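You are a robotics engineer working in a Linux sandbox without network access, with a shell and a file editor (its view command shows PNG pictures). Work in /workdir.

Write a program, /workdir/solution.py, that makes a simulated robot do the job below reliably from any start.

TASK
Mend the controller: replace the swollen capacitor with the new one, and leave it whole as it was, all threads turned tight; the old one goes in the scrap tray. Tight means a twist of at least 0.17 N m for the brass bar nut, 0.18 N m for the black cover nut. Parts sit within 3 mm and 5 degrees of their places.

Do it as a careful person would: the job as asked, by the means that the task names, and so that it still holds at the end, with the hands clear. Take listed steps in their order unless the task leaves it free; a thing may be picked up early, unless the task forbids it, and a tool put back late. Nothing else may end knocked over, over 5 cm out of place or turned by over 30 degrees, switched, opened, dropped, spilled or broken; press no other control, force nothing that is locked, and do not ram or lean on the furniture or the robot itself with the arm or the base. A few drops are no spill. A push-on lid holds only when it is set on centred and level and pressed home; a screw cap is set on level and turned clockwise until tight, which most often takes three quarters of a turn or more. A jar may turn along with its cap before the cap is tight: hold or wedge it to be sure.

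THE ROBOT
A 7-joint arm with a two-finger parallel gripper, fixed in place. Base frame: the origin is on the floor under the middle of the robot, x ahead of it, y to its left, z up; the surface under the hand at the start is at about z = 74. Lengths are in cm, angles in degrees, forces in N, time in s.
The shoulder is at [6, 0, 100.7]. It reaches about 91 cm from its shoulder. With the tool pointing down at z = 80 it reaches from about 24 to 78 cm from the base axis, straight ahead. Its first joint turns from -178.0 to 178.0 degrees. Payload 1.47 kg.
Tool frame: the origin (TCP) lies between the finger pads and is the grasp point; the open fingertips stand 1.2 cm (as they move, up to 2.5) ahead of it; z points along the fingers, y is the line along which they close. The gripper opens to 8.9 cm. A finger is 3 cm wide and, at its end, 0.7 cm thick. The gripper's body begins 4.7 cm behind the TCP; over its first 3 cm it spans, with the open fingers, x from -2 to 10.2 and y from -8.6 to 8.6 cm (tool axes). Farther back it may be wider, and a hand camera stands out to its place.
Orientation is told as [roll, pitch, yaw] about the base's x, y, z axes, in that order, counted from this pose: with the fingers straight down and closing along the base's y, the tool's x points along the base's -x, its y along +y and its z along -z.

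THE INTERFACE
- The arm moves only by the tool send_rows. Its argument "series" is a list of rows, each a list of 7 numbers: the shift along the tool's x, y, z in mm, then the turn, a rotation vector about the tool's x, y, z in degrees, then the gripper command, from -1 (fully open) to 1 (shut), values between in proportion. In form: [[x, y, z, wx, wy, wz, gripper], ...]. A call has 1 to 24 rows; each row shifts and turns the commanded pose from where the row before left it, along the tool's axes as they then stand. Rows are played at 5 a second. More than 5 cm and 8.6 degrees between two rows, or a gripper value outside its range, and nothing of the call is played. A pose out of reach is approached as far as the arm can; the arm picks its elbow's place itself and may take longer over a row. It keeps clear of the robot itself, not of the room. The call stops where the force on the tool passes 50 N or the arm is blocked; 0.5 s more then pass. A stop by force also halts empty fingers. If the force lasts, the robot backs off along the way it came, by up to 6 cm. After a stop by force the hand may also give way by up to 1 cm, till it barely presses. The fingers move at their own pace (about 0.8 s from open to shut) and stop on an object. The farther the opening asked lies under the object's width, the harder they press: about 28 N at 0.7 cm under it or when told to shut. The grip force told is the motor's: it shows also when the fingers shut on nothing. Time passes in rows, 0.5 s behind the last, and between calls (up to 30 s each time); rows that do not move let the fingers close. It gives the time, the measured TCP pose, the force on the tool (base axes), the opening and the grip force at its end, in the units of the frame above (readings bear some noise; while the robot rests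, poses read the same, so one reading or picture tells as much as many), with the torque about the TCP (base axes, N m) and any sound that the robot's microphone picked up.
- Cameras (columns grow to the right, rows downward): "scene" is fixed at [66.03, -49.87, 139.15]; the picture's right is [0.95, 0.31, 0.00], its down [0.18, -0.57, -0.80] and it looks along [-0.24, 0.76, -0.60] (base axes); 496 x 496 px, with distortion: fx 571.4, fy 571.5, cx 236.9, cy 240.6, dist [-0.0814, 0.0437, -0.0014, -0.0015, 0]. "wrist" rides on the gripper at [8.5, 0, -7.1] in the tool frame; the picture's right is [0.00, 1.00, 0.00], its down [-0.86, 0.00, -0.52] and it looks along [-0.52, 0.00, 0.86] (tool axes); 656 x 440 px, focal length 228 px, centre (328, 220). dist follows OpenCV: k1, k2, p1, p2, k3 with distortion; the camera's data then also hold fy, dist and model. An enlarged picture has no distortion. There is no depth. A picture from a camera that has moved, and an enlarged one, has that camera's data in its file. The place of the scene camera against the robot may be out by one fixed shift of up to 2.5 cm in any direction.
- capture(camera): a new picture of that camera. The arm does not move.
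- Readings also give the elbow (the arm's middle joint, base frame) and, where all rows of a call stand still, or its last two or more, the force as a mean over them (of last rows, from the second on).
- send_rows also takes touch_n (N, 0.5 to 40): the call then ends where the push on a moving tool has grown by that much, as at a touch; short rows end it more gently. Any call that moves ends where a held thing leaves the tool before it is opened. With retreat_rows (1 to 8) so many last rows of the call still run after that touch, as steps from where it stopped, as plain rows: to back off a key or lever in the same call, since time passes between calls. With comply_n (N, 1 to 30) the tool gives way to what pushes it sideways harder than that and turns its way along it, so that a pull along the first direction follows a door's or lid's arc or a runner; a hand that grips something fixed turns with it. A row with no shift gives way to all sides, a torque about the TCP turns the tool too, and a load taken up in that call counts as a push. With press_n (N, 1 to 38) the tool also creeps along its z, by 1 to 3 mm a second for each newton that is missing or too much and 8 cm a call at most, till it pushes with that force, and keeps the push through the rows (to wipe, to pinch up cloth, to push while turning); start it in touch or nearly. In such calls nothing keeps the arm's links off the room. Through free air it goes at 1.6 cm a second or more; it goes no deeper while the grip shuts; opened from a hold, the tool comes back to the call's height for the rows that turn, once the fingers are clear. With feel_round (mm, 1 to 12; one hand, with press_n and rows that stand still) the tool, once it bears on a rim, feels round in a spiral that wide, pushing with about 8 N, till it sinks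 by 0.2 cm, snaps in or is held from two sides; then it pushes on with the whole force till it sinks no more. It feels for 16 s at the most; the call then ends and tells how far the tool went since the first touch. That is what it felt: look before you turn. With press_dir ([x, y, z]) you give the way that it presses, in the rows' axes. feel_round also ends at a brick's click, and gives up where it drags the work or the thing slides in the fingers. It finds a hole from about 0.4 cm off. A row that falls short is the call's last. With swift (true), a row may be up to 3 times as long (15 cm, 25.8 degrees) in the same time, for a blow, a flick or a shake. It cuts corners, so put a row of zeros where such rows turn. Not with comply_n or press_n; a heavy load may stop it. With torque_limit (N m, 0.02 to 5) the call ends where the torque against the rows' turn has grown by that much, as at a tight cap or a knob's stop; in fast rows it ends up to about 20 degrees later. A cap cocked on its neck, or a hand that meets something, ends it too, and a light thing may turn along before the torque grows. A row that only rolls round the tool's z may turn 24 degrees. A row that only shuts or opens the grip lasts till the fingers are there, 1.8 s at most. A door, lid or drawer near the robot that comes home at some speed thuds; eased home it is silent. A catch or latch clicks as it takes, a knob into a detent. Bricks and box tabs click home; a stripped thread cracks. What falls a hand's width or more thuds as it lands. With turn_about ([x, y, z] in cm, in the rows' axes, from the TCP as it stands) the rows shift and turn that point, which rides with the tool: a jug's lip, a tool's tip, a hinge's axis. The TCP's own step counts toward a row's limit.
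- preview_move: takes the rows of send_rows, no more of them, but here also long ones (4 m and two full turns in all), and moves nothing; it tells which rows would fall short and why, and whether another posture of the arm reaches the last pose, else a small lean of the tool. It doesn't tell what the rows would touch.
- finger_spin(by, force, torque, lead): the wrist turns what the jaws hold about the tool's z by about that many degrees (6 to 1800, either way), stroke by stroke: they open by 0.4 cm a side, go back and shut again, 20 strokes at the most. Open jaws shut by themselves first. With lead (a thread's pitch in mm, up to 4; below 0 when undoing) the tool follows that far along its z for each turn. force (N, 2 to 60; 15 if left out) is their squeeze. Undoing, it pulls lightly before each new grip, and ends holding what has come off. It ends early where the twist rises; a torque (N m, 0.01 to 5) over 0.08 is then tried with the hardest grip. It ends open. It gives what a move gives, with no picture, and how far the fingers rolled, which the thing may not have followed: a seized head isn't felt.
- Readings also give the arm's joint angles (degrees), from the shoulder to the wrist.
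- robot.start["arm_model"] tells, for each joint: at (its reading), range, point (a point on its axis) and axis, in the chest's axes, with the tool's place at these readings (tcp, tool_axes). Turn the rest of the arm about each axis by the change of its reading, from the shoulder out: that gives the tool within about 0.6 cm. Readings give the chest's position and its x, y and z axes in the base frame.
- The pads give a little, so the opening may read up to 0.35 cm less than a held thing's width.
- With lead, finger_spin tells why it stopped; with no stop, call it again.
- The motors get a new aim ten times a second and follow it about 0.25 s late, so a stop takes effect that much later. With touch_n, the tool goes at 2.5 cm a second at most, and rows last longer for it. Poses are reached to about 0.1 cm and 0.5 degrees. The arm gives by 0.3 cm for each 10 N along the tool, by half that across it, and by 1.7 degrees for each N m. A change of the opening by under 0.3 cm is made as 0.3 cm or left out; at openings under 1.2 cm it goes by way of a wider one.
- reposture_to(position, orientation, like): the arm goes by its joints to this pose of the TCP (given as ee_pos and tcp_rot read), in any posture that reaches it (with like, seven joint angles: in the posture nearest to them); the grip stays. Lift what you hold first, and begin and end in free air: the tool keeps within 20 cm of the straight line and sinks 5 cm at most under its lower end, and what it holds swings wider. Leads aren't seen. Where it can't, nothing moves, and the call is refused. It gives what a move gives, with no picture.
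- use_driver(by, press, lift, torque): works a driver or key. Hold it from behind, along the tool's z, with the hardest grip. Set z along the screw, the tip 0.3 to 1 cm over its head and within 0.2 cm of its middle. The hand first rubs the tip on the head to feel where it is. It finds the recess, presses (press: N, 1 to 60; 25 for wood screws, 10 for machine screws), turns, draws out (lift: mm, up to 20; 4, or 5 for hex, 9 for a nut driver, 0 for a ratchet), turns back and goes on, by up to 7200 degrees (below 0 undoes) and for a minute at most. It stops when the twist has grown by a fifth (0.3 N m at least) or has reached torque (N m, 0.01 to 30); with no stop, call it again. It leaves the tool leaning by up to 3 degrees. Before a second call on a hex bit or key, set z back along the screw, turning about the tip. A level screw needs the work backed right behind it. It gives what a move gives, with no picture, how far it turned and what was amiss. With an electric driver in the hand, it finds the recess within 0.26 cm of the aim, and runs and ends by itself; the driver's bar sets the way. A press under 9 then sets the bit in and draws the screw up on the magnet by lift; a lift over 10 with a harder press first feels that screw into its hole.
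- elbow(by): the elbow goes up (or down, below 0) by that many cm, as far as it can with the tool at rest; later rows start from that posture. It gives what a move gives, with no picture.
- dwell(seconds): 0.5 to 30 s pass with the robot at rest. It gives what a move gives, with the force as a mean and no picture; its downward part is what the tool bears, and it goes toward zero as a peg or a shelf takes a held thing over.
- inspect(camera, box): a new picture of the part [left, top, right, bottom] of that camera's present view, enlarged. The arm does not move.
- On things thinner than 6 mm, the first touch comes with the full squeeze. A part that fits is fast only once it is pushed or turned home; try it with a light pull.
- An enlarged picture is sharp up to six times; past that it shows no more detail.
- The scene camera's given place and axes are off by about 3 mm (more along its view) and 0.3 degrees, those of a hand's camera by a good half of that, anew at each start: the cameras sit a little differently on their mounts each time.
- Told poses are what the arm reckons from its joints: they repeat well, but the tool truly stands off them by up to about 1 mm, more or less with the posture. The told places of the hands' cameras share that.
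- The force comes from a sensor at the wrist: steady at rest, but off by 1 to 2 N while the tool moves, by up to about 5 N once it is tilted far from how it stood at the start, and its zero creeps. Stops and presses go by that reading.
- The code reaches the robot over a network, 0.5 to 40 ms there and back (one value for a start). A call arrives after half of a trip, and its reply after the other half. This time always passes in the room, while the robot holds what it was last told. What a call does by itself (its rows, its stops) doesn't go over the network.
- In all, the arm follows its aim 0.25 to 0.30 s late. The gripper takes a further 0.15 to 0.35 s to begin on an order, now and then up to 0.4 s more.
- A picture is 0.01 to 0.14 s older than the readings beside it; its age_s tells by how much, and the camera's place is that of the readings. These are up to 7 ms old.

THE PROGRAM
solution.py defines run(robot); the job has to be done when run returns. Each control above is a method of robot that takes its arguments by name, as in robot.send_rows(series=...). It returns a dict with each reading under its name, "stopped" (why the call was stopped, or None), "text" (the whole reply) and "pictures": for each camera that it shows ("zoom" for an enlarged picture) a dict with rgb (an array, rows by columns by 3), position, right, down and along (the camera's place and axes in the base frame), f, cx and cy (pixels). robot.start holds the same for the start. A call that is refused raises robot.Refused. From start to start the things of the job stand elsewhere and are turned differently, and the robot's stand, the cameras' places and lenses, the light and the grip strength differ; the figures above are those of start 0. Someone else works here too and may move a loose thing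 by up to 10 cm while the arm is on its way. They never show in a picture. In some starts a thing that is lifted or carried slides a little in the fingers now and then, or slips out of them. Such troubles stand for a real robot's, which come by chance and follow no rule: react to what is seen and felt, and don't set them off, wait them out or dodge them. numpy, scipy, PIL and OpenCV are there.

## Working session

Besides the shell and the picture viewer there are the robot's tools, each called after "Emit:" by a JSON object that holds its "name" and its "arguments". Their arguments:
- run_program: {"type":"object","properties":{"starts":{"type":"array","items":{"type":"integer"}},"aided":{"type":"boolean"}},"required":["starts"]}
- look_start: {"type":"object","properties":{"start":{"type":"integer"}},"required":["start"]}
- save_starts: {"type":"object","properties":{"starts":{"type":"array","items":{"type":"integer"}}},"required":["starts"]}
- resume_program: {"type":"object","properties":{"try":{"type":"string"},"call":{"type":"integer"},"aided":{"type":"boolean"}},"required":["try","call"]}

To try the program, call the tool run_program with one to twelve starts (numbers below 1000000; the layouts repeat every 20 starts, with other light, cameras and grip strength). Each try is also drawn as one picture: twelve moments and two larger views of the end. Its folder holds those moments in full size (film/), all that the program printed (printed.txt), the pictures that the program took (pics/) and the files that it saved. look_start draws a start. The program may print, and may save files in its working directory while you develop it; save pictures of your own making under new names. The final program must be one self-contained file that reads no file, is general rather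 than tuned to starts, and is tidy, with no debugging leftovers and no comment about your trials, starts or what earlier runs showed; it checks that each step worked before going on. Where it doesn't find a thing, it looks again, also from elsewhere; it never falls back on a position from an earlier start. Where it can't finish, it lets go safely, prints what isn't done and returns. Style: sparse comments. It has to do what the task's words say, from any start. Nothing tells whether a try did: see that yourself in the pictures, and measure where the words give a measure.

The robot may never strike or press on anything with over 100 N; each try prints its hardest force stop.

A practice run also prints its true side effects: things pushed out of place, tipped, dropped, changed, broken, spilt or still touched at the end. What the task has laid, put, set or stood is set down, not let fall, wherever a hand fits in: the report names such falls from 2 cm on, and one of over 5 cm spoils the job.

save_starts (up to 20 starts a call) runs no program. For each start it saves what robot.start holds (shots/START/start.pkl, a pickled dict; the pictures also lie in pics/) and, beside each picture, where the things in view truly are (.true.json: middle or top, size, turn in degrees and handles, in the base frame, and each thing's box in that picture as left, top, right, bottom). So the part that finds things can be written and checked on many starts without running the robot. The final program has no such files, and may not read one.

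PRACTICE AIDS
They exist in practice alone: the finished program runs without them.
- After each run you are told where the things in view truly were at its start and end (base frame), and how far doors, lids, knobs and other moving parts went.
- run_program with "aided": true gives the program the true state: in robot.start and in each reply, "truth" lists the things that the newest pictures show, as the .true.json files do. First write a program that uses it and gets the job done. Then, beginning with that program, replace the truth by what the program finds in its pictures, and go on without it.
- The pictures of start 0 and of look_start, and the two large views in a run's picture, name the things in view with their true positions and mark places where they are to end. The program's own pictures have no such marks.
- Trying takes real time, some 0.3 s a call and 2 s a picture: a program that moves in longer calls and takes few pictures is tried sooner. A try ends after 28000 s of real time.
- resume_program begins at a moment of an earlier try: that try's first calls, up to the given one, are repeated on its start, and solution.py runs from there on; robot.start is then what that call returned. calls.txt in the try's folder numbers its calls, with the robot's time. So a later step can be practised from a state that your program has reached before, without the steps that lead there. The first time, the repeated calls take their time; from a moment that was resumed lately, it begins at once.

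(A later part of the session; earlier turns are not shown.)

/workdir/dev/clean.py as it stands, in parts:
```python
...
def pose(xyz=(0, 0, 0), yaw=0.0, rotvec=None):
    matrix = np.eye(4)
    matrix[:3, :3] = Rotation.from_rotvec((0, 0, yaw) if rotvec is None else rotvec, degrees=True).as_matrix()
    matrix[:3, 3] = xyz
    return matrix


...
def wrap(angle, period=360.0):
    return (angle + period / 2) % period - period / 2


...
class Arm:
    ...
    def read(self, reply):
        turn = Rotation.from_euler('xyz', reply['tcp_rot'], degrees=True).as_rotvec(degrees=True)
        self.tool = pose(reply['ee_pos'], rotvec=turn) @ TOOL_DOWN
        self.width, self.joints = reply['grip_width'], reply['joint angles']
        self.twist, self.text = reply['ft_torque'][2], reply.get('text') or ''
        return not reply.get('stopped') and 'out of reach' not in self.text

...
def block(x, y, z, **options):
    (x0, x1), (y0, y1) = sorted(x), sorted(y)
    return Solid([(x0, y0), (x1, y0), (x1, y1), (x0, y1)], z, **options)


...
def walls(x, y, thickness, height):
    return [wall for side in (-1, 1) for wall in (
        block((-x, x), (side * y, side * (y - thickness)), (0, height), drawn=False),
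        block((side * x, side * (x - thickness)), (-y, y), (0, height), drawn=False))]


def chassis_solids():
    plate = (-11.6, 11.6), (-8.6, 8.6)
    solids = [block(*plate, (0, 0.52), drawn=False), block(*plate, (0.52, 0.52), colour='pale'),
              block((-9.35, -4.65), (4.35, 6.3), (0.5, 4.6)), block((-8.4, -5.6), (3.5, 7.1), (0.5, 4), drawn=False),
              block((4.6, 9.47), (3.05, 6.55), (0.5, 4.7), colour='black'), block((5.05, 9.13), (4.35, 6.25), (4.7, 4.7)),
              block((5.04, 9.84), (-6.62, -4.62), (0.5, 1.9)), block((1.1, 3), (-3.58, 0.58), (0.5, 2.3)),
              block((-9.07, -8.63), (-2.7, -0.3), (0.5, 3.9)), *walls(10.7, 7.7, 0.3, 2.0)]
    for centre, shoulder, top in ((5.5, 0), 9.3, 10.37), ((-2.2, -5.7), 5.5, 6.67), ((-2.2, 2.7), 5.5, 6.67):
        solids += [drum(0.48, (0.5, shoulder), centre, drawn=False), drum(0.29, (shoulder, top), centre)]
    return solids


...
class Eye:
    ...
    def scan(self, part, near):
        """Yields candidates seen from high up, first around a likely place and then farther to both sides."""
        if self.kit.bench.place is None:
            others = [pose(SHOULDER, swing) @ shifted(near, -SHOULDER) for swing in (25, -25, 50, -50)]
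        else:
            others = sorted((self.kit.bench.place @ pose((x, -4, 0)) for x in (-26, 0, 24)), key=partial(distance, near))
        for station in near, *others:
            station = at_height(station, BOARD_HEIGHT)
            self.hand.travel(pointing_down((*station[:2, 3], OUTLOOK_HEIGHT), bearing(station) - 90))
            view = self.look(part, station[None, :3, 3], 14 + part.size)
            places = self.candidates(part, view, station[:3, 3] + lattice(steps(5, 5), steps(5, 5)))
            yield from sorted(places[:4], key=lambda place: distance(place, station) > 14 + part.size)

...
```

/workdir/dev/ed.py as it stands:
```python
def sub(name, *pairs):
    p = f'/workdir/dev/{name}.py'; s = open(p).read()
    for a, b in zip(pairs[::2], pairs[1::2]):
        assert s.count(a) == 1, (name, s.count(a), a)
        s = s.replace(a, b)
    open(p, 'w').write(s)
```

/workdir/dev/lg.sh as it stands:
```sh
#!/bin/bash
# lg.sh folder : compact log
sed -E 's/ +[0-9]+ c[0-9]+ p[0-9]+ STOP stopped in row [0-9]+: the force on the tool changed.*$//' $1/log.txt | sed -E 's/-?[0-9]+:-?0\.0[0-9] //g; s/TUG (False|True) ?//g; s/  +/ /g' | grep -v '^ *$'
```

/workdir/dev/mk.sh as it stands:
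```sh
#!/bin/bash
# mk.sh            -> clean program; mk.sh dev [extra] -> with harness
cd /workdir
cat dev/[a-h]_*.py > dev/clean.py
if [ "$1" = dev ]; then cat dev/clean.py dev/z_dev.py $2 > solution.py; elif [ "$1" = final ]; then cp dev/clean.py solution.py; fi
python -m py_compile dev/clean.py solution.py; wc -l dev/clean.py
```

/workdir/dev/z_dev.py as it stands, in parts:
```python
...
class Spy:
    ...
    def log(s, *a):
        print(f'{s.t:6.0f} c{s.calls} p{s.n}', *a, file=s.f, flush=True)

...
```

Emit:
{"name": "run_program", "arguments": {"starts": [400,401,402,403,405,407,408,409,411,413,416,419], "aided": true}}

```text
start 400: the program ran to its end; ended at 1749 s after 1048 calls; force stops 0; side effects: none; picture: runs/033_start400/film.png
truly, at the start (base frame, cm): new capacitor middle [68.2, 10.6, 77.5], turned 45.0 degrees; controller cover middle [48.7, 23.8, 81.1], turned -45.0 degrees; black cover nut middle [52.6, 19.9, 85.5], turned -45.0 degrees; scrap tray top [58.6, -0.9, 75.3], turned -45.0 degrees; blue kit board middle [45.8, 22.4, 76.0], turned -45.0 degrees; controller chassis middle [48.7, 23.8, 80.1], turned -45.0 degrees; scrap tray middle [58.6, -0.9, 76.6], turned -45.0 degrees
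truly, at the end (base frame, cm): controller cover middle [48.7, 23.9, 81.1], turned -45.0 degrees; black cover nut middle [52.5, 20.0, 85.5], turned -77.0 degrees; swollen capacitor middle [59.2, -1.3, 77.6], turned 45.0 degrees; scrap tray top [58.5, -0.9, 75.3], turned -45.0 degrees; controller chassis middle [48.6, 23.9, 80.1], turned -45.0 degrees; scrap tray middle [58.5, -0.9, 76.6], turned -45.0 degrees; blue kit board middle [45.8, 22.4, 76.0], turned -45.0 degrees; controller leaflet middle [66.1, 43.1, 87.3], turned -50.0 degrees
While taking off the bar nut: the bar nut slipped out.
While fitting the bar nut: the bar nut slipped out.
While fitting the cover: the cover slipped out.
The controller is mended.
time 1748.5 calls 1048 cpu 244

start 401: the program ran to its end; ended at 2984 s after 1553 calls; force stops 0; side effects: none; picture: runs/033_start401/film.png
truly, at the start (base frame, cm): new capacitor middle [59.6, 29.4, 77.5], turned 51.0 degrees; controller cover middle [38.8, 40.4, 81.1], turned -39.0 degrees; black cover nut middle [43.1, 36.9, 85.5], turned -39.0 degrees; scrap tray top [51.3, 16.8, 75.3], turned -39.0 degrees; blue kit board middle [36.1, 38.6, 76.0], turned -39.0 degrees; controller chassis middle [38.8, 40.4, 80.1], turned -39.0 degrees
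truly, at the end (base frame, cm): controller cover middle [38.7, 40.4, 81.1], turned -39.0 degrees; black cover nut middle [43.0, 36.9, 85.5], turned -17.0 degrees; swollen capacitor middle [51.8, 16.3, 77.6], turned 52.0 degrees; scrap tray top [51.3, 16.8, 75.3], turned -39.0 degrees; controller chassis middle [38.7, 40.3, 80.1], turned -39.0 degrees; scrap tray middle [51.3, 16.8, 76.6], turned -39.0 degrees; blue kit board middle [36.1, 38.6, 76.0], turned -39.0 degrees; controller leaflet middle [55.5, 62.4, 87.3], turned -40.0 degrees
While taking off the cover: the cover slipped out.
While taking off the clamp bar: the clamp bar slipped out.
While scrapping the swollen capacitor: the swollen capacitor slipped out.
While fitting the new capacitor: the new capacitor slipped out.
While fitting the clamp bar: the clamp bar slipped out.
While fitting the bar nut: the bar nut slipped out.
While fitting the cover: the cover slipped out.
While fitting the cover nut: the cover nut slipped out.
The controller is mended.
time 2984.2 calls 1553 cpu 634

start 402: the program ran to its end; ended at 2426 s after 1344 calls; force stops 0; side effects: none; picture: runs/033_start402/film.png
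truly, at the start (base frame, cm): new capacitor middle [56.8, -33.2, 77.5], turned 7.0 degrees; controller cover middle [49.6, -10.8, 81.1], turned -83.0 degrees; black cover nut middle [50.2, -16.3, 85.5], turned -83.0 degrees; scrap tray top [42.0, -36.4, 75.3], turned -83.0 degrees; scrap tray middle [42.0, -36.4, 76.6], turned -83.0 degrees
truly, at the end (base frame, cm): controller cover middle [49.8, -10.8, 81.1], turned -83.0 degrees; black cover nut middle [50.4, -16.3, 85.5], turned -177.0 degrees; swollen capacitor middle [42.1, -35.7, 77.6], turned -173.0 degrees; scrap tray top [42.1, -36.4, 75.3], turned -83.0 degrees; controller chassis middle [49.8, -10.9, 80.1], turned -83.0 degrees; scrap tray middle [42.1, -36.4, 76.6], turned -83.0 degrees; blue kit board middle [46.6, -10.2, 76.0], turned -83.0 degrees; controller leaflet middle [78.0, -11.2, 87.3], turned -82.0 degrees
While taking off the cover nut: the cover nut slipped out.
While taking off the cover: the cover slipped out.
While scrapping the swollen capacitor: the swollen capacitor slipped out.
While fitting the clamp bar: the clamp bar slipped out.
While fitting the bar nut: the bar nut slipped out.
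While fitting the cover: the cover slipped out.
The controller is mended.
time 2425.6 calls 1344 cpu 470

start 403: the program ran to its end; ended at 2701 s after 1441 calls; force stops 0; side effects: none; picture: runs/033_start403/film.png
truly, at the start (base frame, cm): new capacitor middle [64.7, 23.0, 77.5], turned 42.0 degrees; controller cover middle [45.9, 37.2, 81.1], turned -48.0 degrees; black cover nut middle [49.6, 33.1, 85.5], turned -48.0 degrees; scrap tray top [54.5, 11.9, 75.3], turned -48.0 degrees; controller chassis middle [45.9, 37.2, 80.1], turned -48.0 degrees; blue kit board middle [43.0, 35.9, 76.0], turned -48.0 degrees; scrap tray middle [54.5, 11.9, 76.6], turned -48.0 degrees; controller leaflet middle [66.2, 49.3, 87.3], turned -47.0 degrees
truly, at the end (base frame, cm): controller cover middle [45.8, 37.2, 81.1], turned -48.0 degrees; black cover nut middle [49.5, 33.1, 85.5], turned -58.0 degrees; swollen capacitor middle [54.2, 12.2, 77.6], turned -138.0 degrees; scrap tray top [54.5, 11.9, 75.3], turned -48.0 degrees; controller chassis middle [45.9, 37.2, 80.1], turned -48.0 degrees; controller leaflet middle [66.2, 49.3, 87.3], turned -47.0 degrees; scrap tray middle [54.5, 11.9, 76.6], turned -48.0 degrees; blue kit board middle [43.0, 35.9, 76.0], turned -48.0 degrees
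While taking off the cover: the cover slipped out.
While taking off the bar nut: the bar nut slipped out.
While scrapping the swollen capacitor: the swollen capacitor slipped out.
While fitting the new capacitor: the new capacitor slipped out.
While fitting the clamp bar: the clamp bar slipped out.
While fitting the cover: the cover slipped out.
The controller is mended.
time 2701.2 calls 1441 cpu 641

start 405: the program ran to its end; ended at 2824 s after 1479 calls; force stops 0; side effects: none; picture: runs/033_start405/film.png
truly, at the start (base frame, cm): new capacitor middle [68.8, 30.4, 77.5], turned 49.0 degrees; controller cover middle [48.5, 42.2, 81.1], turned -41.0 degrees; black cover nut middle [52.6, 38.6, 85.5], turned -41.0 degrees; scrap tray top [60.0, 18.2, 75.3], turned -41.0 degrees; controller chassis middle [48.5, 42.2, 80.1], turned -41.0 degrees; blue kit board middle [45.7, 40.6, 76.0], turned -41.0 degrees; scrap tray middle [60.0, 18.2, 76.6], turned -41.0 degrees
truly, at the end (base frame, cm): controller cover middle [48.3, 42.3, 81.1], turned -41.0 degrees; black cover nut middle [52.4, 38.6, 85.5], turned -49.0 degrees; swollen capacitor middle [59.9, 18.5, 77.6], turned -131.0 degrees; scrap tray top [59.9, 18.2, 75.3], turned -41.0 degrees; controller chassis middle [48.3, 42.2, 80.1], turned -41.0 degrees; scrap tray middle [59.9, 18.2, 76.6], turned -41.0 degrees; blue kit board middle [45.7, 40.6, 76.0], turned -41.0 degrees; controller leaflet middle [69.8, 61.4, 87.3], turned -42.0 degrees
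While taking off the bar nut: the bar nut slipped out.
While scrapping the swollen capacitor: the swollen capacitor slipped out.
While fitting the new capacitor: the new capacitor slipped out.
While fitting the bar nut: the bar nut slipped out.
While fitting the cover nut: the cover nut slipped out.
The controller is mended.
time 2824.2 calls 1479 cpu 685

start 407: the program ran to its end; ended at 2057 s after 1169 calls; force stops 0; side effects: none; picture: runs/033_start407/film.png
truly, at the start (base frame, cm): new capacitor middle [76.2, 17.3, 77.5], turned 47.0 degrees; controller cover middle [56.3, 29.9, 81.1], turned -43.0 degrees; black cover nut middle [60.3, 26.2, 85.5], turned -43.0 degrees; scrap tray top [66.9, 5.5, 75.3], turned -43.0 degrees; blue kit board middle [53.5, 28.4, 76.0], turned -43.0 degrees; controller chassis middle [56.3, 29.9, 80.1], turned -43.0 degrees
truly, at the end (base frame, cm): controller cover middle [56.3, 30.1, 81.1], turned -43.0 degrees; black cover nut middle [60.3, 26.3, 85.5], turned -74.0 degrees; swollen capacitor middle [67.5, 5.1, 77.6], turned 47.0 degrees; scrap tray top [66.9, 5.5, 75.3], turned -43.0 degrees; controller chassis middle [56.3, 30.1, 80.1], turned -43.0 degrees; scrap tray middle [66.9, 5.5, 76.6], turned -43.0 degrees; blue kit board middle [53.5, 28.5, 76.0], turned -43.0 degrees; controller leaflet middle [74.1, 51.5, 87.3], turned -45.0 degrees
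While scrapping the swollen capacitor: the swollen capacitor slipped out.
While fitting the new capacitor: the new capacitor slipped out.
While fitting the clamp bar: the clamp bar slipped out.
While fitting the clamp bar: the clamp bar slipped out.
While fitting the bar nut: the bar nut slipped out.
The controller is mended.
time 2056.9 calls 1169 cpu 379

start 408: the program ran to its end; ended at 2292 s after 1282 calls; force stops 0; side effects: none; picture: runs/033_start408/film.png
truly, at the start (base frame, cm): new capacitor middle [58.7, 27.7, 77.5], turned 49.0 degrees; controller cover middle [38.2, 39.4, 81.1], turned -41.0 degrees; black cover nut middle [42.4, 35.8, 85.5], turned -41.0 degrees; scrap tray top [50.0, 15.5, 75.3], turned -41.0 degrees; controller chassis middle [38.2, 39.4, 80.1], turned -41.0 degrees; blue kit board middle [35.5, 37.8, 76.0], turned -41.0 degrees; scrap tray middle [50.0, 15.5, 76.6], turned -41.0 degrees; controller leaflet middle [54.7, 62.0, 87.3], turned -31.0 degrees
truly, at the end (base frame, cm): controller cover middle [38.3, 39.3, 81.1], turned -41.0 degrees; black cover nut middle [42.5, 35.7, 85.5], turned -51.0 degrees; swollen capacitor middle [50.5, 15.2, 77.6], turned 50.0 degrees; scrap tray top [50.0, 15.4, 75.3], turned -41.0 degrees; controller chassis middle [38.4, 39.2, 80.1], turned -41.0 degrees; scrap tray middle [50.0, 15.4, 76.6], turned -41.0 degrees; blue kit board middle [35.6, 37.7, 76.0], turned -41.0 degrees; controller leaflet middle [54.7, 62.0, 87.3], turned -31.0 degrees
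While taking off the cover: the cover slipped out.
While taking off the bar nut: the bar nut slipped out.
While taking off the clamp bar: the clamp bar slipped out.
While fitting the clamp bar: the clamp bar slipped out.
While fitting the clamp bar: the fingers did not get hold of the clamp bar.
While fitting the cover: the cover slipped out.
The controller is mended.
time 2291.7 calls 1282 cpu 352

start 409: the program ran to its end; ended at 2242 s after 1284 calls; force stops 0; side effects: none; picture: runs/033_start409/film.png
truly, at the start (base frame, cm): new capacitor middle [57.8, 29.1, 77.5], turned 51.0 degrees; controller cover middle [37.0, 40.1, 81.1], turned -39.0 degrees; black cover nut middle [41.3, 36.7, 85.5], turned -39.0 degrees; scrap tray top [49.5, 16.6, 75.3], turned -39.0 degrees; scrap tray middle [49.5, 16.6, 76.6], turned -39.0 degrees; controller chassis middle [37.0, 40.1, 80.1], turned -39.0 degrees; blue kit board middle [34.4, 38.4, 76.0], turned -39.0 degrees
truly, at the end (base frame, cm): controller cover middle [36.9, 40.3, 81.1], turned -39.0 degrees; black cover nut middle [41.2, 36.7, 85.5], turned 121.0 degrees; swollen capacitor middle [49.6, 16.2, 77.6], turned -129.0 degrees; scrap tray top [49.5, 16.6, 75.3], turned -39.0 degrees; controller chassis middle [36.9, 40.2, 80.1], turned -39.0 degrees; scrap tray middle [49.5, 16.6, 76.6], turned -39.0 degrees; blue kit board middle [34.3, 38.4, 76.0], turned -39.0 degrees; controller leaflet middle [46.4, 63.8, 87.3], turned -39.0 degrees
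While taking off the cover nut: the cover nut slipped out.
While taking off the cover: the cover slipped out.
While taking off the bar nut: the bar nut slipped out.
While scrapping the swollen capacitor: the swollen capacitor slipped out.
While fitting the cover: the cover slipped out.
The controller is mended.
time 2242.1 calls 1284 cpu 430

start 411: the program ran to its end; ended at 2085 s after 1201 calls; force stops 0; side effects: none; picture: runs/033_start411/film.png
truly, at the start (base frame, cm): new capacitor middle [73.5, 1.6, 77.5], turned 39.0 degrees; controller cover middle [55.5, 16.7, 81.1], turned -51.0 degrees; black cover nut middle [59.0, 12.4, 85.5], turned -51.0 degrees; scrap tray top [62.8, -8.9, 75.3], turned -51.0 degrees
truly, at the end (base frame, cm): controller cover middle [55.6, 16.8, 81.1], turned -51.0 degrees; black cover nut middle [59.0, 12.5, 85.5], turned -60.0 degrees; swollen capacitor middle [63.1, -9.6, 77.6], turned 39.0 degrees; scrap tray top [62.7, -8.9, 75.3], turned -51.0 degrees; controller chassis middle [55.6, 16.8, 80.1], turned -51.0 degrees; scrap tray middle [62.7, -8.9, 76.6], turned -51.0 degrees; blue kit board middle [52.5, 15.7, 76.0], turned -51.0 degrees; controller leaflet middle [77.1, 34.0, 87.3], turned -49.0 degrees
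While taking off the cover: the cover slipped out.
While taking off the bar nut: the bar nut slipped out.
While fitting the bar nut: the bar nut slipped out.
While fitting the cover: the fingers did not get hold of the cover.
While fitting the cover nut: the cover nut slipped out.
The controller is mended.
time 2084.5 calls 1201 cpu 345

start 413: the program ran to its end; ended at 1735 s after 1054 calls; force stops 0; side effects: none; picture: runs/033_start413/film.png
truly, at the start (base frame, cm): new capacitor middle [64.8, 31.2, 77.5], turned 51.0 degrees; controller cover middle [43.9, 42.1, 81.1], turned -39.0 degrees; black cover nut middle [48.2, 38.7, 85.5], turned -39.0 degrees; scrap tray top [56.5, 18.6, 75.3], turned -39.0 degrees; controller chassis middle [43.9, 42.1, 80.1], turned -39.0 degrees; blue kit board middle [41.3, 40.4, 76.0], turned -39.0 degrees; scrap tray middle [56.5, 18.6, 76.6], turned -39.0 degrees
truly, at the end (base frame, cm): controller cover middle [44.0, 42.3, 81.1], turned -39.0 degrees; black cover nut middle [48.3, 38.8, 85.5], turned 41.0 degrees; swollen capacitor middle [57.1, 18.1, 77.6], turned 51.0 degrees; scrap tray top [56.5, 18.7, 75.3], turned -39.0 degrees; controller chassis middle [44.0, 42.2, 80.1], turned -39.0 degrees; scrap tray middle [56.5, 18.7, 76.6], turned -39.0 degrees; blue kit board middle [41.3, 40.5, 76.0], turned -39.0 degrees; controller leaflet middle [64.6, 62.9, 87.3], turned -36.0 degrees
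While taking off the cover nut: the cover nut slipped out.
While fitting the cover: the cover slipped out.
While fitting the cover nut: the cover nut slipped out.
The controller is mended.
time 1735.3 calls 1054 cpu 262

start 416: the program ran to its end; ended at 2777 s after 1471 calls; force stops 0; side effects: none; picture: runs/033_start416/film.png
truly, at the start (base frame, cm): new capacitor middle [63.4, 15.8, 77.5], turned 42.0 degrees; controller cover middle [44.7, 30.1, 81.1], turned -48.0 degrees; black cover nut middle [48.3, 26.0, 85.5], turned -48.0 degrees; scrap tray top [53.1, 4.8, 75.3], turned -48.0 degrees; scrap tray middle [53.1, 4.8, 76.6], turned -48.0 degrees
truly, at the end (base frame, cm): controller cover middle [44.6, 30.2, 81.1], turned -49.0 degrees; black cover nut middle [48.2, 26.0, 85.5], turned -77.0 degrees; swollen capacitor middle [53.4, 4.4, 77.6], turned 41.0 degrees; scrap tray top [53.1, 4.9, 75.3], turned -48.0 degrees; controller chassis middle [44.6, 30.1, 80.1], turned -49.0 degrees; scrap tray middle [53.1, 4.9, 76.6], turned -48.0 degrees; blue kit board middle [41.7, 28.9, 76.0], turned -48.0 degrees; controller leaflet middle [64.9, 45.4, 87.3], turned -48.0 degrees
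While taking off the cover nut: the cover nut slipped out.
While taking off the cover: the cover slipped out.
While taking off the clamp bar: the clamp bar slipped out.
While fitting the new capacitor: the new capacitor slipped out.
While fitting the bar nut: the bar nut slipped out.
While fitting the cover nut: the fingers did not get hold of the cover nut.
While fitting the cover nut: the cover nut slipped out.
The controller is mended.
time 2777.0 calls 1471 cpu 586

start 419: the program ran to its end; ended at 5088 s after 2055 calls; force stops 0; side effects: bar nut on the floor; picture: runs/033_start419/film.png
truly, at the start (base frame, cm): new capacitor middle [62.5, 25.3, 77.5], turned 50.0 degrees; controller cover middle [41.9, 36.6, 81.1], turned -40.0 degrees; black cover nut middle [46.1, 33.1, 85.5], turned -40.0 degrees; scrap tray top [53.9, 12.9, 75.3], turned -40.0 degrees; scrap tray middle [53.9, 12.9, 76.6], turned -40.0 degrees
truly, at the end (base frame, cm): new capacitor middle [62.4, 25.2, 77.5], turned 50.0 degrees; red clamp bar middle [39.1, 36.9, 81.4], turned -40.0 degrees; controller cover middle [23.2, 54.8, 80.5], turned -40.0 degrees; black cover nut middle [52.4, 25.1, 75.9], turned 119.0 degrees; swollen capacitor middle [38.2, 37.6, 78.1], turned 50.0 degrees; scrap tray top [53.9, 12.8, 75.3], turned -40.0 degrees; short return bend middle [7.9, 81.3, 76.7], turned -40.0 degrees; short return bend middle [11.4, 85.5, 76.7], turned -40.0 degrees; tall crossover bend middle [12.1, 92.2, 77.6], turned -40.0 degrees; short return bend middle [5.6, 90.4, 76.7], turned -40.0 degrees; collared gas stub middle [17.9, 94.5, 77.4], turned 140.0 degrees
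While taking off the cover: the cover slipped out.
While taking off the bar nut: the bar nut slipped out.
While taking off the bar nut: the bar nut was not found.
While taking off the bar nut: the bar nut was not found.
While taking off the bar nut: the bar nut was not found.
While taking off the bar nut: the bar nut was not found.
While taking off the bar nut: the bar nut was not found.
While taking off the bar nut: the bar nut was not found.
Not done: taking off the bar nut, taking off the clamp bar, scrapping the swollen capacitor, fitting the new capacitor, fitting the clamp bar, fitting the bar nut, fitting the cover, fitting the cover nut.
time 5087.6 calls 2055 cpu 1768
```

```bash
cd /workdir; for d in runs/02[5-9]_* runs/03[23]_*; do [ -f $d/log.txt ] || continue; bash dev/lg.sh $d | awk -v d=$d '/INJECT drop \(.(bar|cover) nut/ {sub(/.*INJECT drop /,""); k=$0; f=1; next} f && /accept (bar|cover) nut True/ {sub(/.*True/,""); sub(/\|.*/,""); print substr(d,6), k, $0; f=0} f && /was not found/ {print substr(d,6), k, "LOST"; f=0}'; done | sort -k2,4
```

```text
025_start102 ('bar nut', False) 0 4  [0.91 0.9 0.88 0.88 0.48 0.45] att 180 at [ 0.54 -12.07 0.67] yaw 80.9 tilt 180 
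025_start103 ('bar nut', False) 1 4  [0.9 0.9 0.88 0.88 0.52 0.46] att 180 at [ 7.19 -10.93 0.87] yaw 47.4 tilt 180 
026_start102 ('bar nut', False) 0 4  0.90 att 180 at [ 0.88 -20.33 -0.19] yaw -93.2 tilt 180 
026_start103 ('bar nut', False) 1 4  0.84 att 180 at [ 1.16 -13.06 0.86] yaw 47.2 tilt 180 
027_start102 ('bar nut', False) 0 4  0.84 att 180 at [ 3.33 -14.36 0.72] yaw 102.7 tilt 180 
027_start103 ('bar nut', False) 1 4  0.85 att 180 at [ 3.63 -12.08 0.9 ] yaw 49.3 tilt 180 
027_start117 ('bar nut', False) 1 4 LOST
032_start303 ('bar nut', False) 0 4 LOST
032_start310 ('bar nut', False) 3 4  0.79 att 90 at [ 7.82 -11.81 1.22] yaw 9.4 tilt 88 
032_start312 ('bar nut', False) 1 6  0.92 att 180 at [ 17.06 -20. -0.05] yaw 63.3 tilt 180 
032_start317 ('bar nut', False) 1 4  0.86 att 180 at [ 0.74 -12.78 0.71] yaw 61.5 tilt 180 
033_start400 ('bar nut', False) 4 7 slow  0.88 att 0 at [ 4.98 -12.52 0.82] yaw 45.5 tilt 0 
033_start403 ('bar nut', False) 0 7 slow  0.83 att 180 at [ 5.38 -11.82 0.65] yaw 48.1 tilt 180 
033_start405 ('bar nut', False) 0 7 slow  0.83 att 0 at [ 5.04 -12.48 0.73] yaw -80.5 tilt 0 
033_start408 ('bar nut', False) 2 8 slow  0.89 att 0 at [ 4.98 -12.55 0.74] yaw 38.5 tilt 0 
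033_start409 ('bar nut', False) 3 7 fast  0.85 att 180 at [ 1.53 -13.17 0.58] yaw 39.4 tilt 179 
033_start411 ('bar nut', False) 0 7 slow  0.93 att 0 at [ 4.96 -12.53 0.71] yaw 149.0 tilt 0 
033_start419 ('bar nut', False) 0 4 fast LOST
025_start108 ('bar nut', True) 3 7  [0.89 0.89 0.87 0.87 0.53 0.45] att 180 at [ -1.9 -21.44 -0.18] yaw 38.4 tilt 180 
026_start101 ('bar nut', True) 3 7  0.83 att 180 at [ 0.47 -12.84 0.68] yaw 55.2 tilt 180 
026_start104 ('bar nut', True) 1 6  0.75 att 90 at [ 2.49 -11.39 1.1 ] yaw -90.8 tilt 90 
026_start109 ('bar nut', True) 2 7  0.84 att 180 at [ 1.29 -12.7 0.86] yaw 39.7 tilt 179 
026_start112 ('bar nut', True) 1 5  0.75 att 90 at [ 1.05 -11.13 1.08] yaw -119.4 tilt 90 
027_start104 ('bar nut', True) 1 7  0.83 att 180 at [-11.09 -8.43 1.25] yaw 60.2 tilt 179 
032_start307 ('bar nut', True) 6 9 LOST
032_start312 ('bar nut', True) 4 8  0.85 att 180 at [ 0.23 -12.82 0.87] yaw 41.0 tilt 180 
033_start400 ('bar nut', True) 3 9 slow  0.87 att 0 at [ 5.12 -12.62 0.81] yaw 44.8 tilt 0 
033_start401 ('bar nut', True) 1 9 slow  0.87 att 0 at [ 4.95 -12.45 0.9 ] yaw -115.8 tilt 0 
033_start402 ('bar nut', True) 4 9 slow  0.89 att 0 at [ 4.79 -12.55 0.7 ] yaw -116.9 tilt 0 
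033_start405 ('bar nut', True) 0 9 fast  0.85 att 0 at [ 4.09 -11.48 0.73] yaw -1.2 tilt 0 
033_start407 ('bar nut', True) 8 9 slow  0.92 att 0 at [ 4.81 -10.15 0.72] yaw -133.7 tilt 0 
033_start411 ('bar nut', True) 0 7 fast  0.89 att 0 at [ 3.78 -10.91 0.68] yaw 50.9 tilt 0 
033_start416 ('bar nut', True) 5 9 slow  0.89 att 0 at [ 4.95 -12.26 0.97] yaw -10.1 tilt 0 
025_start102 ('cover nut', False) 10 24  [0.93 0.9 0.52 0.52 0.38 0.38] att 0 at [ 9.72 -0.59 10.47] yaw 81.6 tilt 0 
025_start109 ('cover nut', False) 7 24  [0.95 0.94 0.54 0.53 0.42 0.41] att 0 at [ 8.35 -0.77 10.68] yaw 56.5 tilt 0 
026_start102 ('cover nut', False) 10 24  0.94 att 0 at [ 9.8 -0.67 10.48] yaw 82.6 tilt 0 
026_start104 ('cover nut', False) 20 24  0.77 att 0 at [14.05 -1.17 0.84] yaw 105.6 tilt 0 
026_start107 ('cover nut', False) 9 24  0.87 att 0 at [10.02 1.64 10.74] yaw 64.5 tilt 35 
026_start109 ('cover nut', False) 7 24  0.93 att 0 at [ 8.5 -0.41 10.62] yaw -121.8 tilt 0 
027_start102 ('cover nut', False) 10 24  0.92 att 0 at [ 9.78 -0.8 10.49] yaw -100.5 tilt 0 
027_start104 ('cover nut', False) 20 24  0.70 att 180 at [18.39 -2.45 0.75] yaw -142.2 tilt 180 
027_start107 ('cover nut', False) 9 24  0.93 att 0 at [ 9.42 -0.7 10.47] yaw -135.5 tilt 1 
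032_start302 ('cover nut', False) 10 24  0.92 att 0 at [ 9.96 -0.96 10.61] yaw 110.3 tilt 0 
032_start303 ('cover nut', False) 18 24  0.86 att 0 at [12.99 -1.36 0.92] yaw 72.1 tilt 1 
032_start310 ('cover nut', False) 10 24  0.90 att 0 at [ 9.81 -1.36 10.8 ] yaw -162.5 tilt 35 
033_start402 ('cover nut', False) 13 24 fast  0.74 att 180 at [13.99 -1.18 0.77] yaw 94.5 tilt 180 
033_start409 ('cover nut', False) 4 24 fast  0.90 att 0 at [ 8.23 -0.67 10.61] yaw 179.1 tilt 35 
033_start416 ('cover nut', False) 2 24 fast  0.90 att 0 at [ 8.57 -0.37 11.03] yaw -164.4 tilt 36 
026_start101 ('cover nut', True) 7 24  0.77 att 0 at [20.21 -3.03 0.86] yaw -24.3 tilt 0 
027_start102 ('cover nut', True) 1 22  0.75 att 180 at [15.26 2.54 0.84] yaw 163.4 tilt 180 
027_start106 ('cover nut', True) 0 24  0.77 att 0 at [14.63 -1.12 0.82] yaw -134.5 tilt 0 
027_start114 ('cover nut', True) 23 24  0.88 att 90 at [ 8.48 -0.97 10.94] yaw -16.7 tilt 90 
033_start401 ('cover nut', True) 4 12 slow  0.80 att 0 at [14.47 0.06 1.05] yaw -83.5 tilt 0 
033_start405 ('cover nut', True) 2 12 slow  0.78 att 0 at [15.65 -1.96 0.89] yaw 52.4 tilt 0 
033_start411 ('cover nut', True) 9 12 slow  0.79 att 0 at [15.61 -1.85 0.82] yaw 70.2 tilt 0 
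033_start413 ('cover nut', True) 4 12 slow  0.82 att 0 at [15.67 -1.96 0.97] yaw 56.6 tilt 0 
033_start416 ('cover nut', True) 3 7 slow  0.73 att 0 at [15.6 -1.95 1.19] yaw -111.8 tilt 0 
```

```bash
cd /workdir && cat runs/03*/log.txt | grep -o "SOUND.*" | sed -E 's/[0-9.]+//g' | sort | uniq -c | sort -rn | head; python - <<'E'
import re,glob
for f in sorted(glob.glob('/workdir/runs/03[03]_*/log.txt')):
    t=open(f).read()
    out=[]
    for a,b in (('=== fitting the clamp bar True','=== fitting the bar nut True'),('=== fitting the cover True','=== fitting the cover nut True')):
        if b not in t: continue
        s=t[t.index(a):t.index(b)]
        v=[(int(x),float(y)) for x,y in re.findall(r'(-?\d+):(-?\d\.\d\d)',s)]
        out.append(f'{sum(x for x,_ in v)} '+' '.join(f'{y:.2f}' for _,y in v[-7:]))
    print(f[14:26],' | '.join(out))
E
ls runs/033_start400 | grep -v pkl; cat runs/033_start400/printed.txt
```

```text
      1 SOUND ['heard: thud']
030_start200 
030_start201 2304 0.18 0.21 0.25 0.10 0.20 0.14 0.38 | 2172 0.01 0.03 0.02 0.02 0.09 0.19 0.37
030_start205 2208 -0.01 0.05 0.11 0.29 0.26 0.09 0.28 | 2208 0.03 0.04 0.13 0.31 0.32 0.05 0.48
030_start208 2280 0.05 0.31 0.19 0.16 0.26 0.12 0.29 | 2196 0.00 0.01 0.01 0.08 0.24 0.35 0.36
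030_start209 2208 -0.02 0.00 0.12 0.29 0.30 0.05 0.28 | 2196 0.01 -0.01 -0.04 0.06 0.28 0.16 0.40
030_start211 2244 0.15 0.29 0.19 0.23 0.27 0.17 0.26 | 2172 0.02 0.02 0.04 0.03 0.06 0.16 0.38
030_start213 2196 -0.02 -0.01 0.03 0.15 0.28 0.25 0.23 | 2184 0.04 0.03 0.04 0.05 0.09 0.24 0.38
030_start214 2172 0.01 -0.01 0.03 0.01 0.05 0.20 0.38 | 2184 -0.01 0.02 -0.01 -0.03 0.10 0.34 0.42
030_start215 2208 0.00 0.04 0.04 0.24 0.31 0.10 0.32 | 2184 0.00 0.00 0.02 0.03 0.11 0.27 0.37
030_start216 2208 0.01 0.02 0.08 0.22 0.37 0.13 0.38 | 2184 0.04 0.02 0.04 0.06 0.08 0.22 0.49
030_start218 2208 0.00 0.02 0.16 0.30 0.23 0.21 0.23 | 2196 0.00 0.02 0.01 0.15 0.30 0.33 0.45
030_start219 2184 0.06 0.03 0.01 0.07 0.22 0.27 0.43 | 2184 0.04 0.03 0.06 0.07 0.12 0.27 0.43
033_start400 2232 0.17 0.37 0.25 0.23 0.24 0.11 0.36 | 2208 0.01 0.07 0.12 0.21 0.35 0.25 0.46
033_start401 2292 0.19 0.10 0.32 0.03 0.34 0.19 0.35 | 2184 0.06 0.04 0.04 0.02 0.13 0.35 0.41
033_start402 2244 0.12 0.29 0.10 0.29 0.18 0.08 0.28 | 2184 0.01 -0.03 0.01 0.05 0.15 0.34 0.48
033_start403 2232 0.20 0.32 0.30 0.15 0.18 0.13 0.40 | 2184 0.01 0.01 0.02 0.01 0.10 0.07 0.42
033_start405 2220 0.02 0.05 0.16 0.28 0.15 0.31 0.31 | 2184 0.04 0.05 0.06 0.07 0.17 0.10 0.47
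033_start407 2244 0.20 0.17 0.28 0.08 0.26 0.16 0.25 | 2184 0.03 0.01 -0.02 0.08 0.15 0.29 0.44
033_start408 2220 0.02 0.19 0.07 0.29 0.12 0.27 0.26 | 2184 0.00 0.00 0.02 0.01 0.06 0.19 0.39
033_start409 2208 0.02 0.04 0.14 0.27 0.26 0.07 0.31 | 2196 0.00 0.01 0.03 0.07 0.02 0.28 0.53
033_start411 2256 0.23 0.15 0.23 0.33 0.22 0.27 0.28 | 2184 0.03 0.00 0.02 0.02 0.12 0.22 0.36
033_start413 2244 0.10 0.31 0.17 0.27 0.23 0.13 0.38 | 2184 0.07 0.07 0.07 0.07 0.12 0.19 0.45
033_start416 2232 0.12 0.31 0.23 0.02 0.33 0.20 0.28 | 2184 0.04 0.04 0.04 0.07 0.16 0.16 0.40
033_start419 
calls.txt
film
film.png
joints.txt
log.txt
pics
printed.txt
solution.py
While taking off the bar nut: the bar nut slipped out.
While fitting the bar nut: the bar nut slipped out.
While fitting the cover: the cover slipped out.
The controller is mended.
time 1748.5 calls 1048 cpu 244
```

```bash
cd /workdir && awk 'length>120 {print FILENAME": "FNR": "length": "$0}' dev/[a-h]_*.py; python -m pyflakes dev/clean.py 2>&1 | head; python - <<'E'
import ast,re,collections
s=open('/workdir/dev/clean.py').read(); t=ast.parse(s)
names=[n.name for n in ast.walk(t) if isinstance(n,(ast.FunctionDef,ast.ClassDef))]+[x.id for n in t.body if isinstance(n,ast.Assign) for x in n.targets]
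names+=[n.attr for n in ast.walk(t) if isinstance(n,ast.Attribute) and isinstance(n.ctx,ast.Store)]
for n in sorted(set(names)):
    c=len(re.findall(r'\b'+n+r'\b',s))
    if c<2: print('unused',n)
print(max((n.end_lineno-n.lineno,n.name) for n in ast.walk(t) if isinstance(n,ast.FunctionDef)))
print([l.strip() for l in s.split('\n') if l.strip().startswith('#')])
E
```

```text
dev/d_parts.py: 27: 122:               block((4.6, 9.47), (3.05, 6.55), (0.5, 4.7), colour='black'), block((5.05, 9.13), (4.35, 6.25), (4.7, 4.7)),
dev/d_parts.py: 65: 126:     layers = [(1.31, -0.03, 0.09, 4, 0.28), (1.58, 0.09, 0.71, 4, 0.29), (1.28, 0.71, 1.18, 4, 1.73), (1.7, 0.3, 2.6, 7, 3.3)]
dev/e_view.py: 58: 121:         return np.dstack([cv2.distanceTransform(np.uint8(~edges | (abs(wrap(angles - angle, 180)) > 20)), cv2.DIST_L2, 3)
dev/g_eye.py: 89: 121:             others = sorted((self.kit.bench.place @ pose((x, -4, 0)) for x in (-26, 0, 24)), key=partial(distance, near))
python3.13: No module named pyflakes
unused run
(27, 'refine')
['# Ranges of hue, saturation and brightness.', "# An edge sample holds a point, the edge's direction and two normals. It shows if just one faces the eye.", "# The board serves as a halt where the cradle's ribs would block the fingers.", '# The head is held where the corners of the fingers clear the ground at both leans.']
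```

```bash
cd /workdir && cp dev/clean.py /tmp/clean_before.py && python - <<'E'
exec(open('/workdir/dev/ed.py').read())
sub('d_parts', '''    solids = [block(*plate, (0, 0.52), drawn=False), block(*plate, (0.52, 0.52), colour='pale'),
              block((-9.35, -4.65), (4.35, 6.3), (0.5, 4.6)), block((-8.4, -5.6), (3.5, 7.1), (0.5, 4), drawn=False),
              block((4.6, 9.47), (3.05, 6.55), (0.5, 4.7), colour='black'), block((5.05, 9.13), (4.35, 6.25), (4.7, 4.7)),
              block((5.04, 9.84), (-6.62, -4.62), (0.5, 1.9)), block((1.1, 3), (-3.58, 0.58), (0.5, 2.3)),
              block((-9.07, -8.63), (-2.7, -0.3), (0.5, 3.9)), *walls(10.7, 7.7, 0.3, 2.0)]
''', '''    floor = [block(*plate, (0, 0.52), drawn=False), block(*plate, (0.52, 0.52), colour='pale')]
    choke = [block((-9.35, -4.65), (4.35, 6.3), (0.5, 4.6)), block((-8.4, -5.6), (3.5, 7.1), (0.5, 4), drawn=False)]
    contactor = [block((4.6, 9.47), (3.05, 6.55), (0.5, 4.7), colour='black'),
                 block((5.05, 9.13), (4.35, 6.25), (4.7, 4.7))]
    terminals, socket = block((5.04, 9.84), (-6.62, -4.62), (0.5, 1.9)), block((1.1, 3), (-3.58, 0.58), (0.5, 2.3))
    end_stop = block((-9.07, -8.63), (-2.7, -0.3), (0.5, 3.9))
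    solids = [*floor, *choke, *contactor, terminals, socket, end_stop, *walls(10.7, 7.7, 0.3, 2.0)]
''', '''    layers = [(1.31, -0.03, 0.09, 4, 0.28), (1.58, 0.09, 0.71, 4, 0.29), (1.28, 0.71, 1.18, 4, 1.73), (1.7, 0.3, 2.6, 7, 3.3)]
''', '''    layers = [(1.31, -0.03, 0.09, 4, 0.28), (1.58, 0.09, 0.71, 4, 0.29),
              (1.28, 0.71, 1.18, 4, 1.73), (1.7, 0.3, 2.6, 7, 3.3)]
''')
sub('e_view', '''        return np.dstack([cv2.distanceTransform(np.uint8(~edges | (abs(wrap(angles - angle, 180)) > 20)), cv2.DIST_L2, 3)
                          for angle in np.arange(8) * 22.5])
''', '''        layers = [edges & (abs(wrap(angles - angle, 180)) <= 20) for angle in np.arange(8) * 22.5]
        return np.dstack([cv2.distanceTransform(np.uint8(~layer), cv2.DIST_L2, 3) for layer in layers])
''')
sub('g_eye', '''        if self.kit.bench.place is None:
            others =''', '''        bench = self.kit.bench.place
        if bench is None:
            others =''', "sorted((self.kit.bench.place @ pose((x, -4, 0))", "sorted((bench @ pose((x, -4, 0))")
E
bash dev/mk.sh final; awk 'length>120' solution.py; grep -n -E "open\(|pickle|truth|SPY" solution.py
```

```text
1201 dev/clean.py
```

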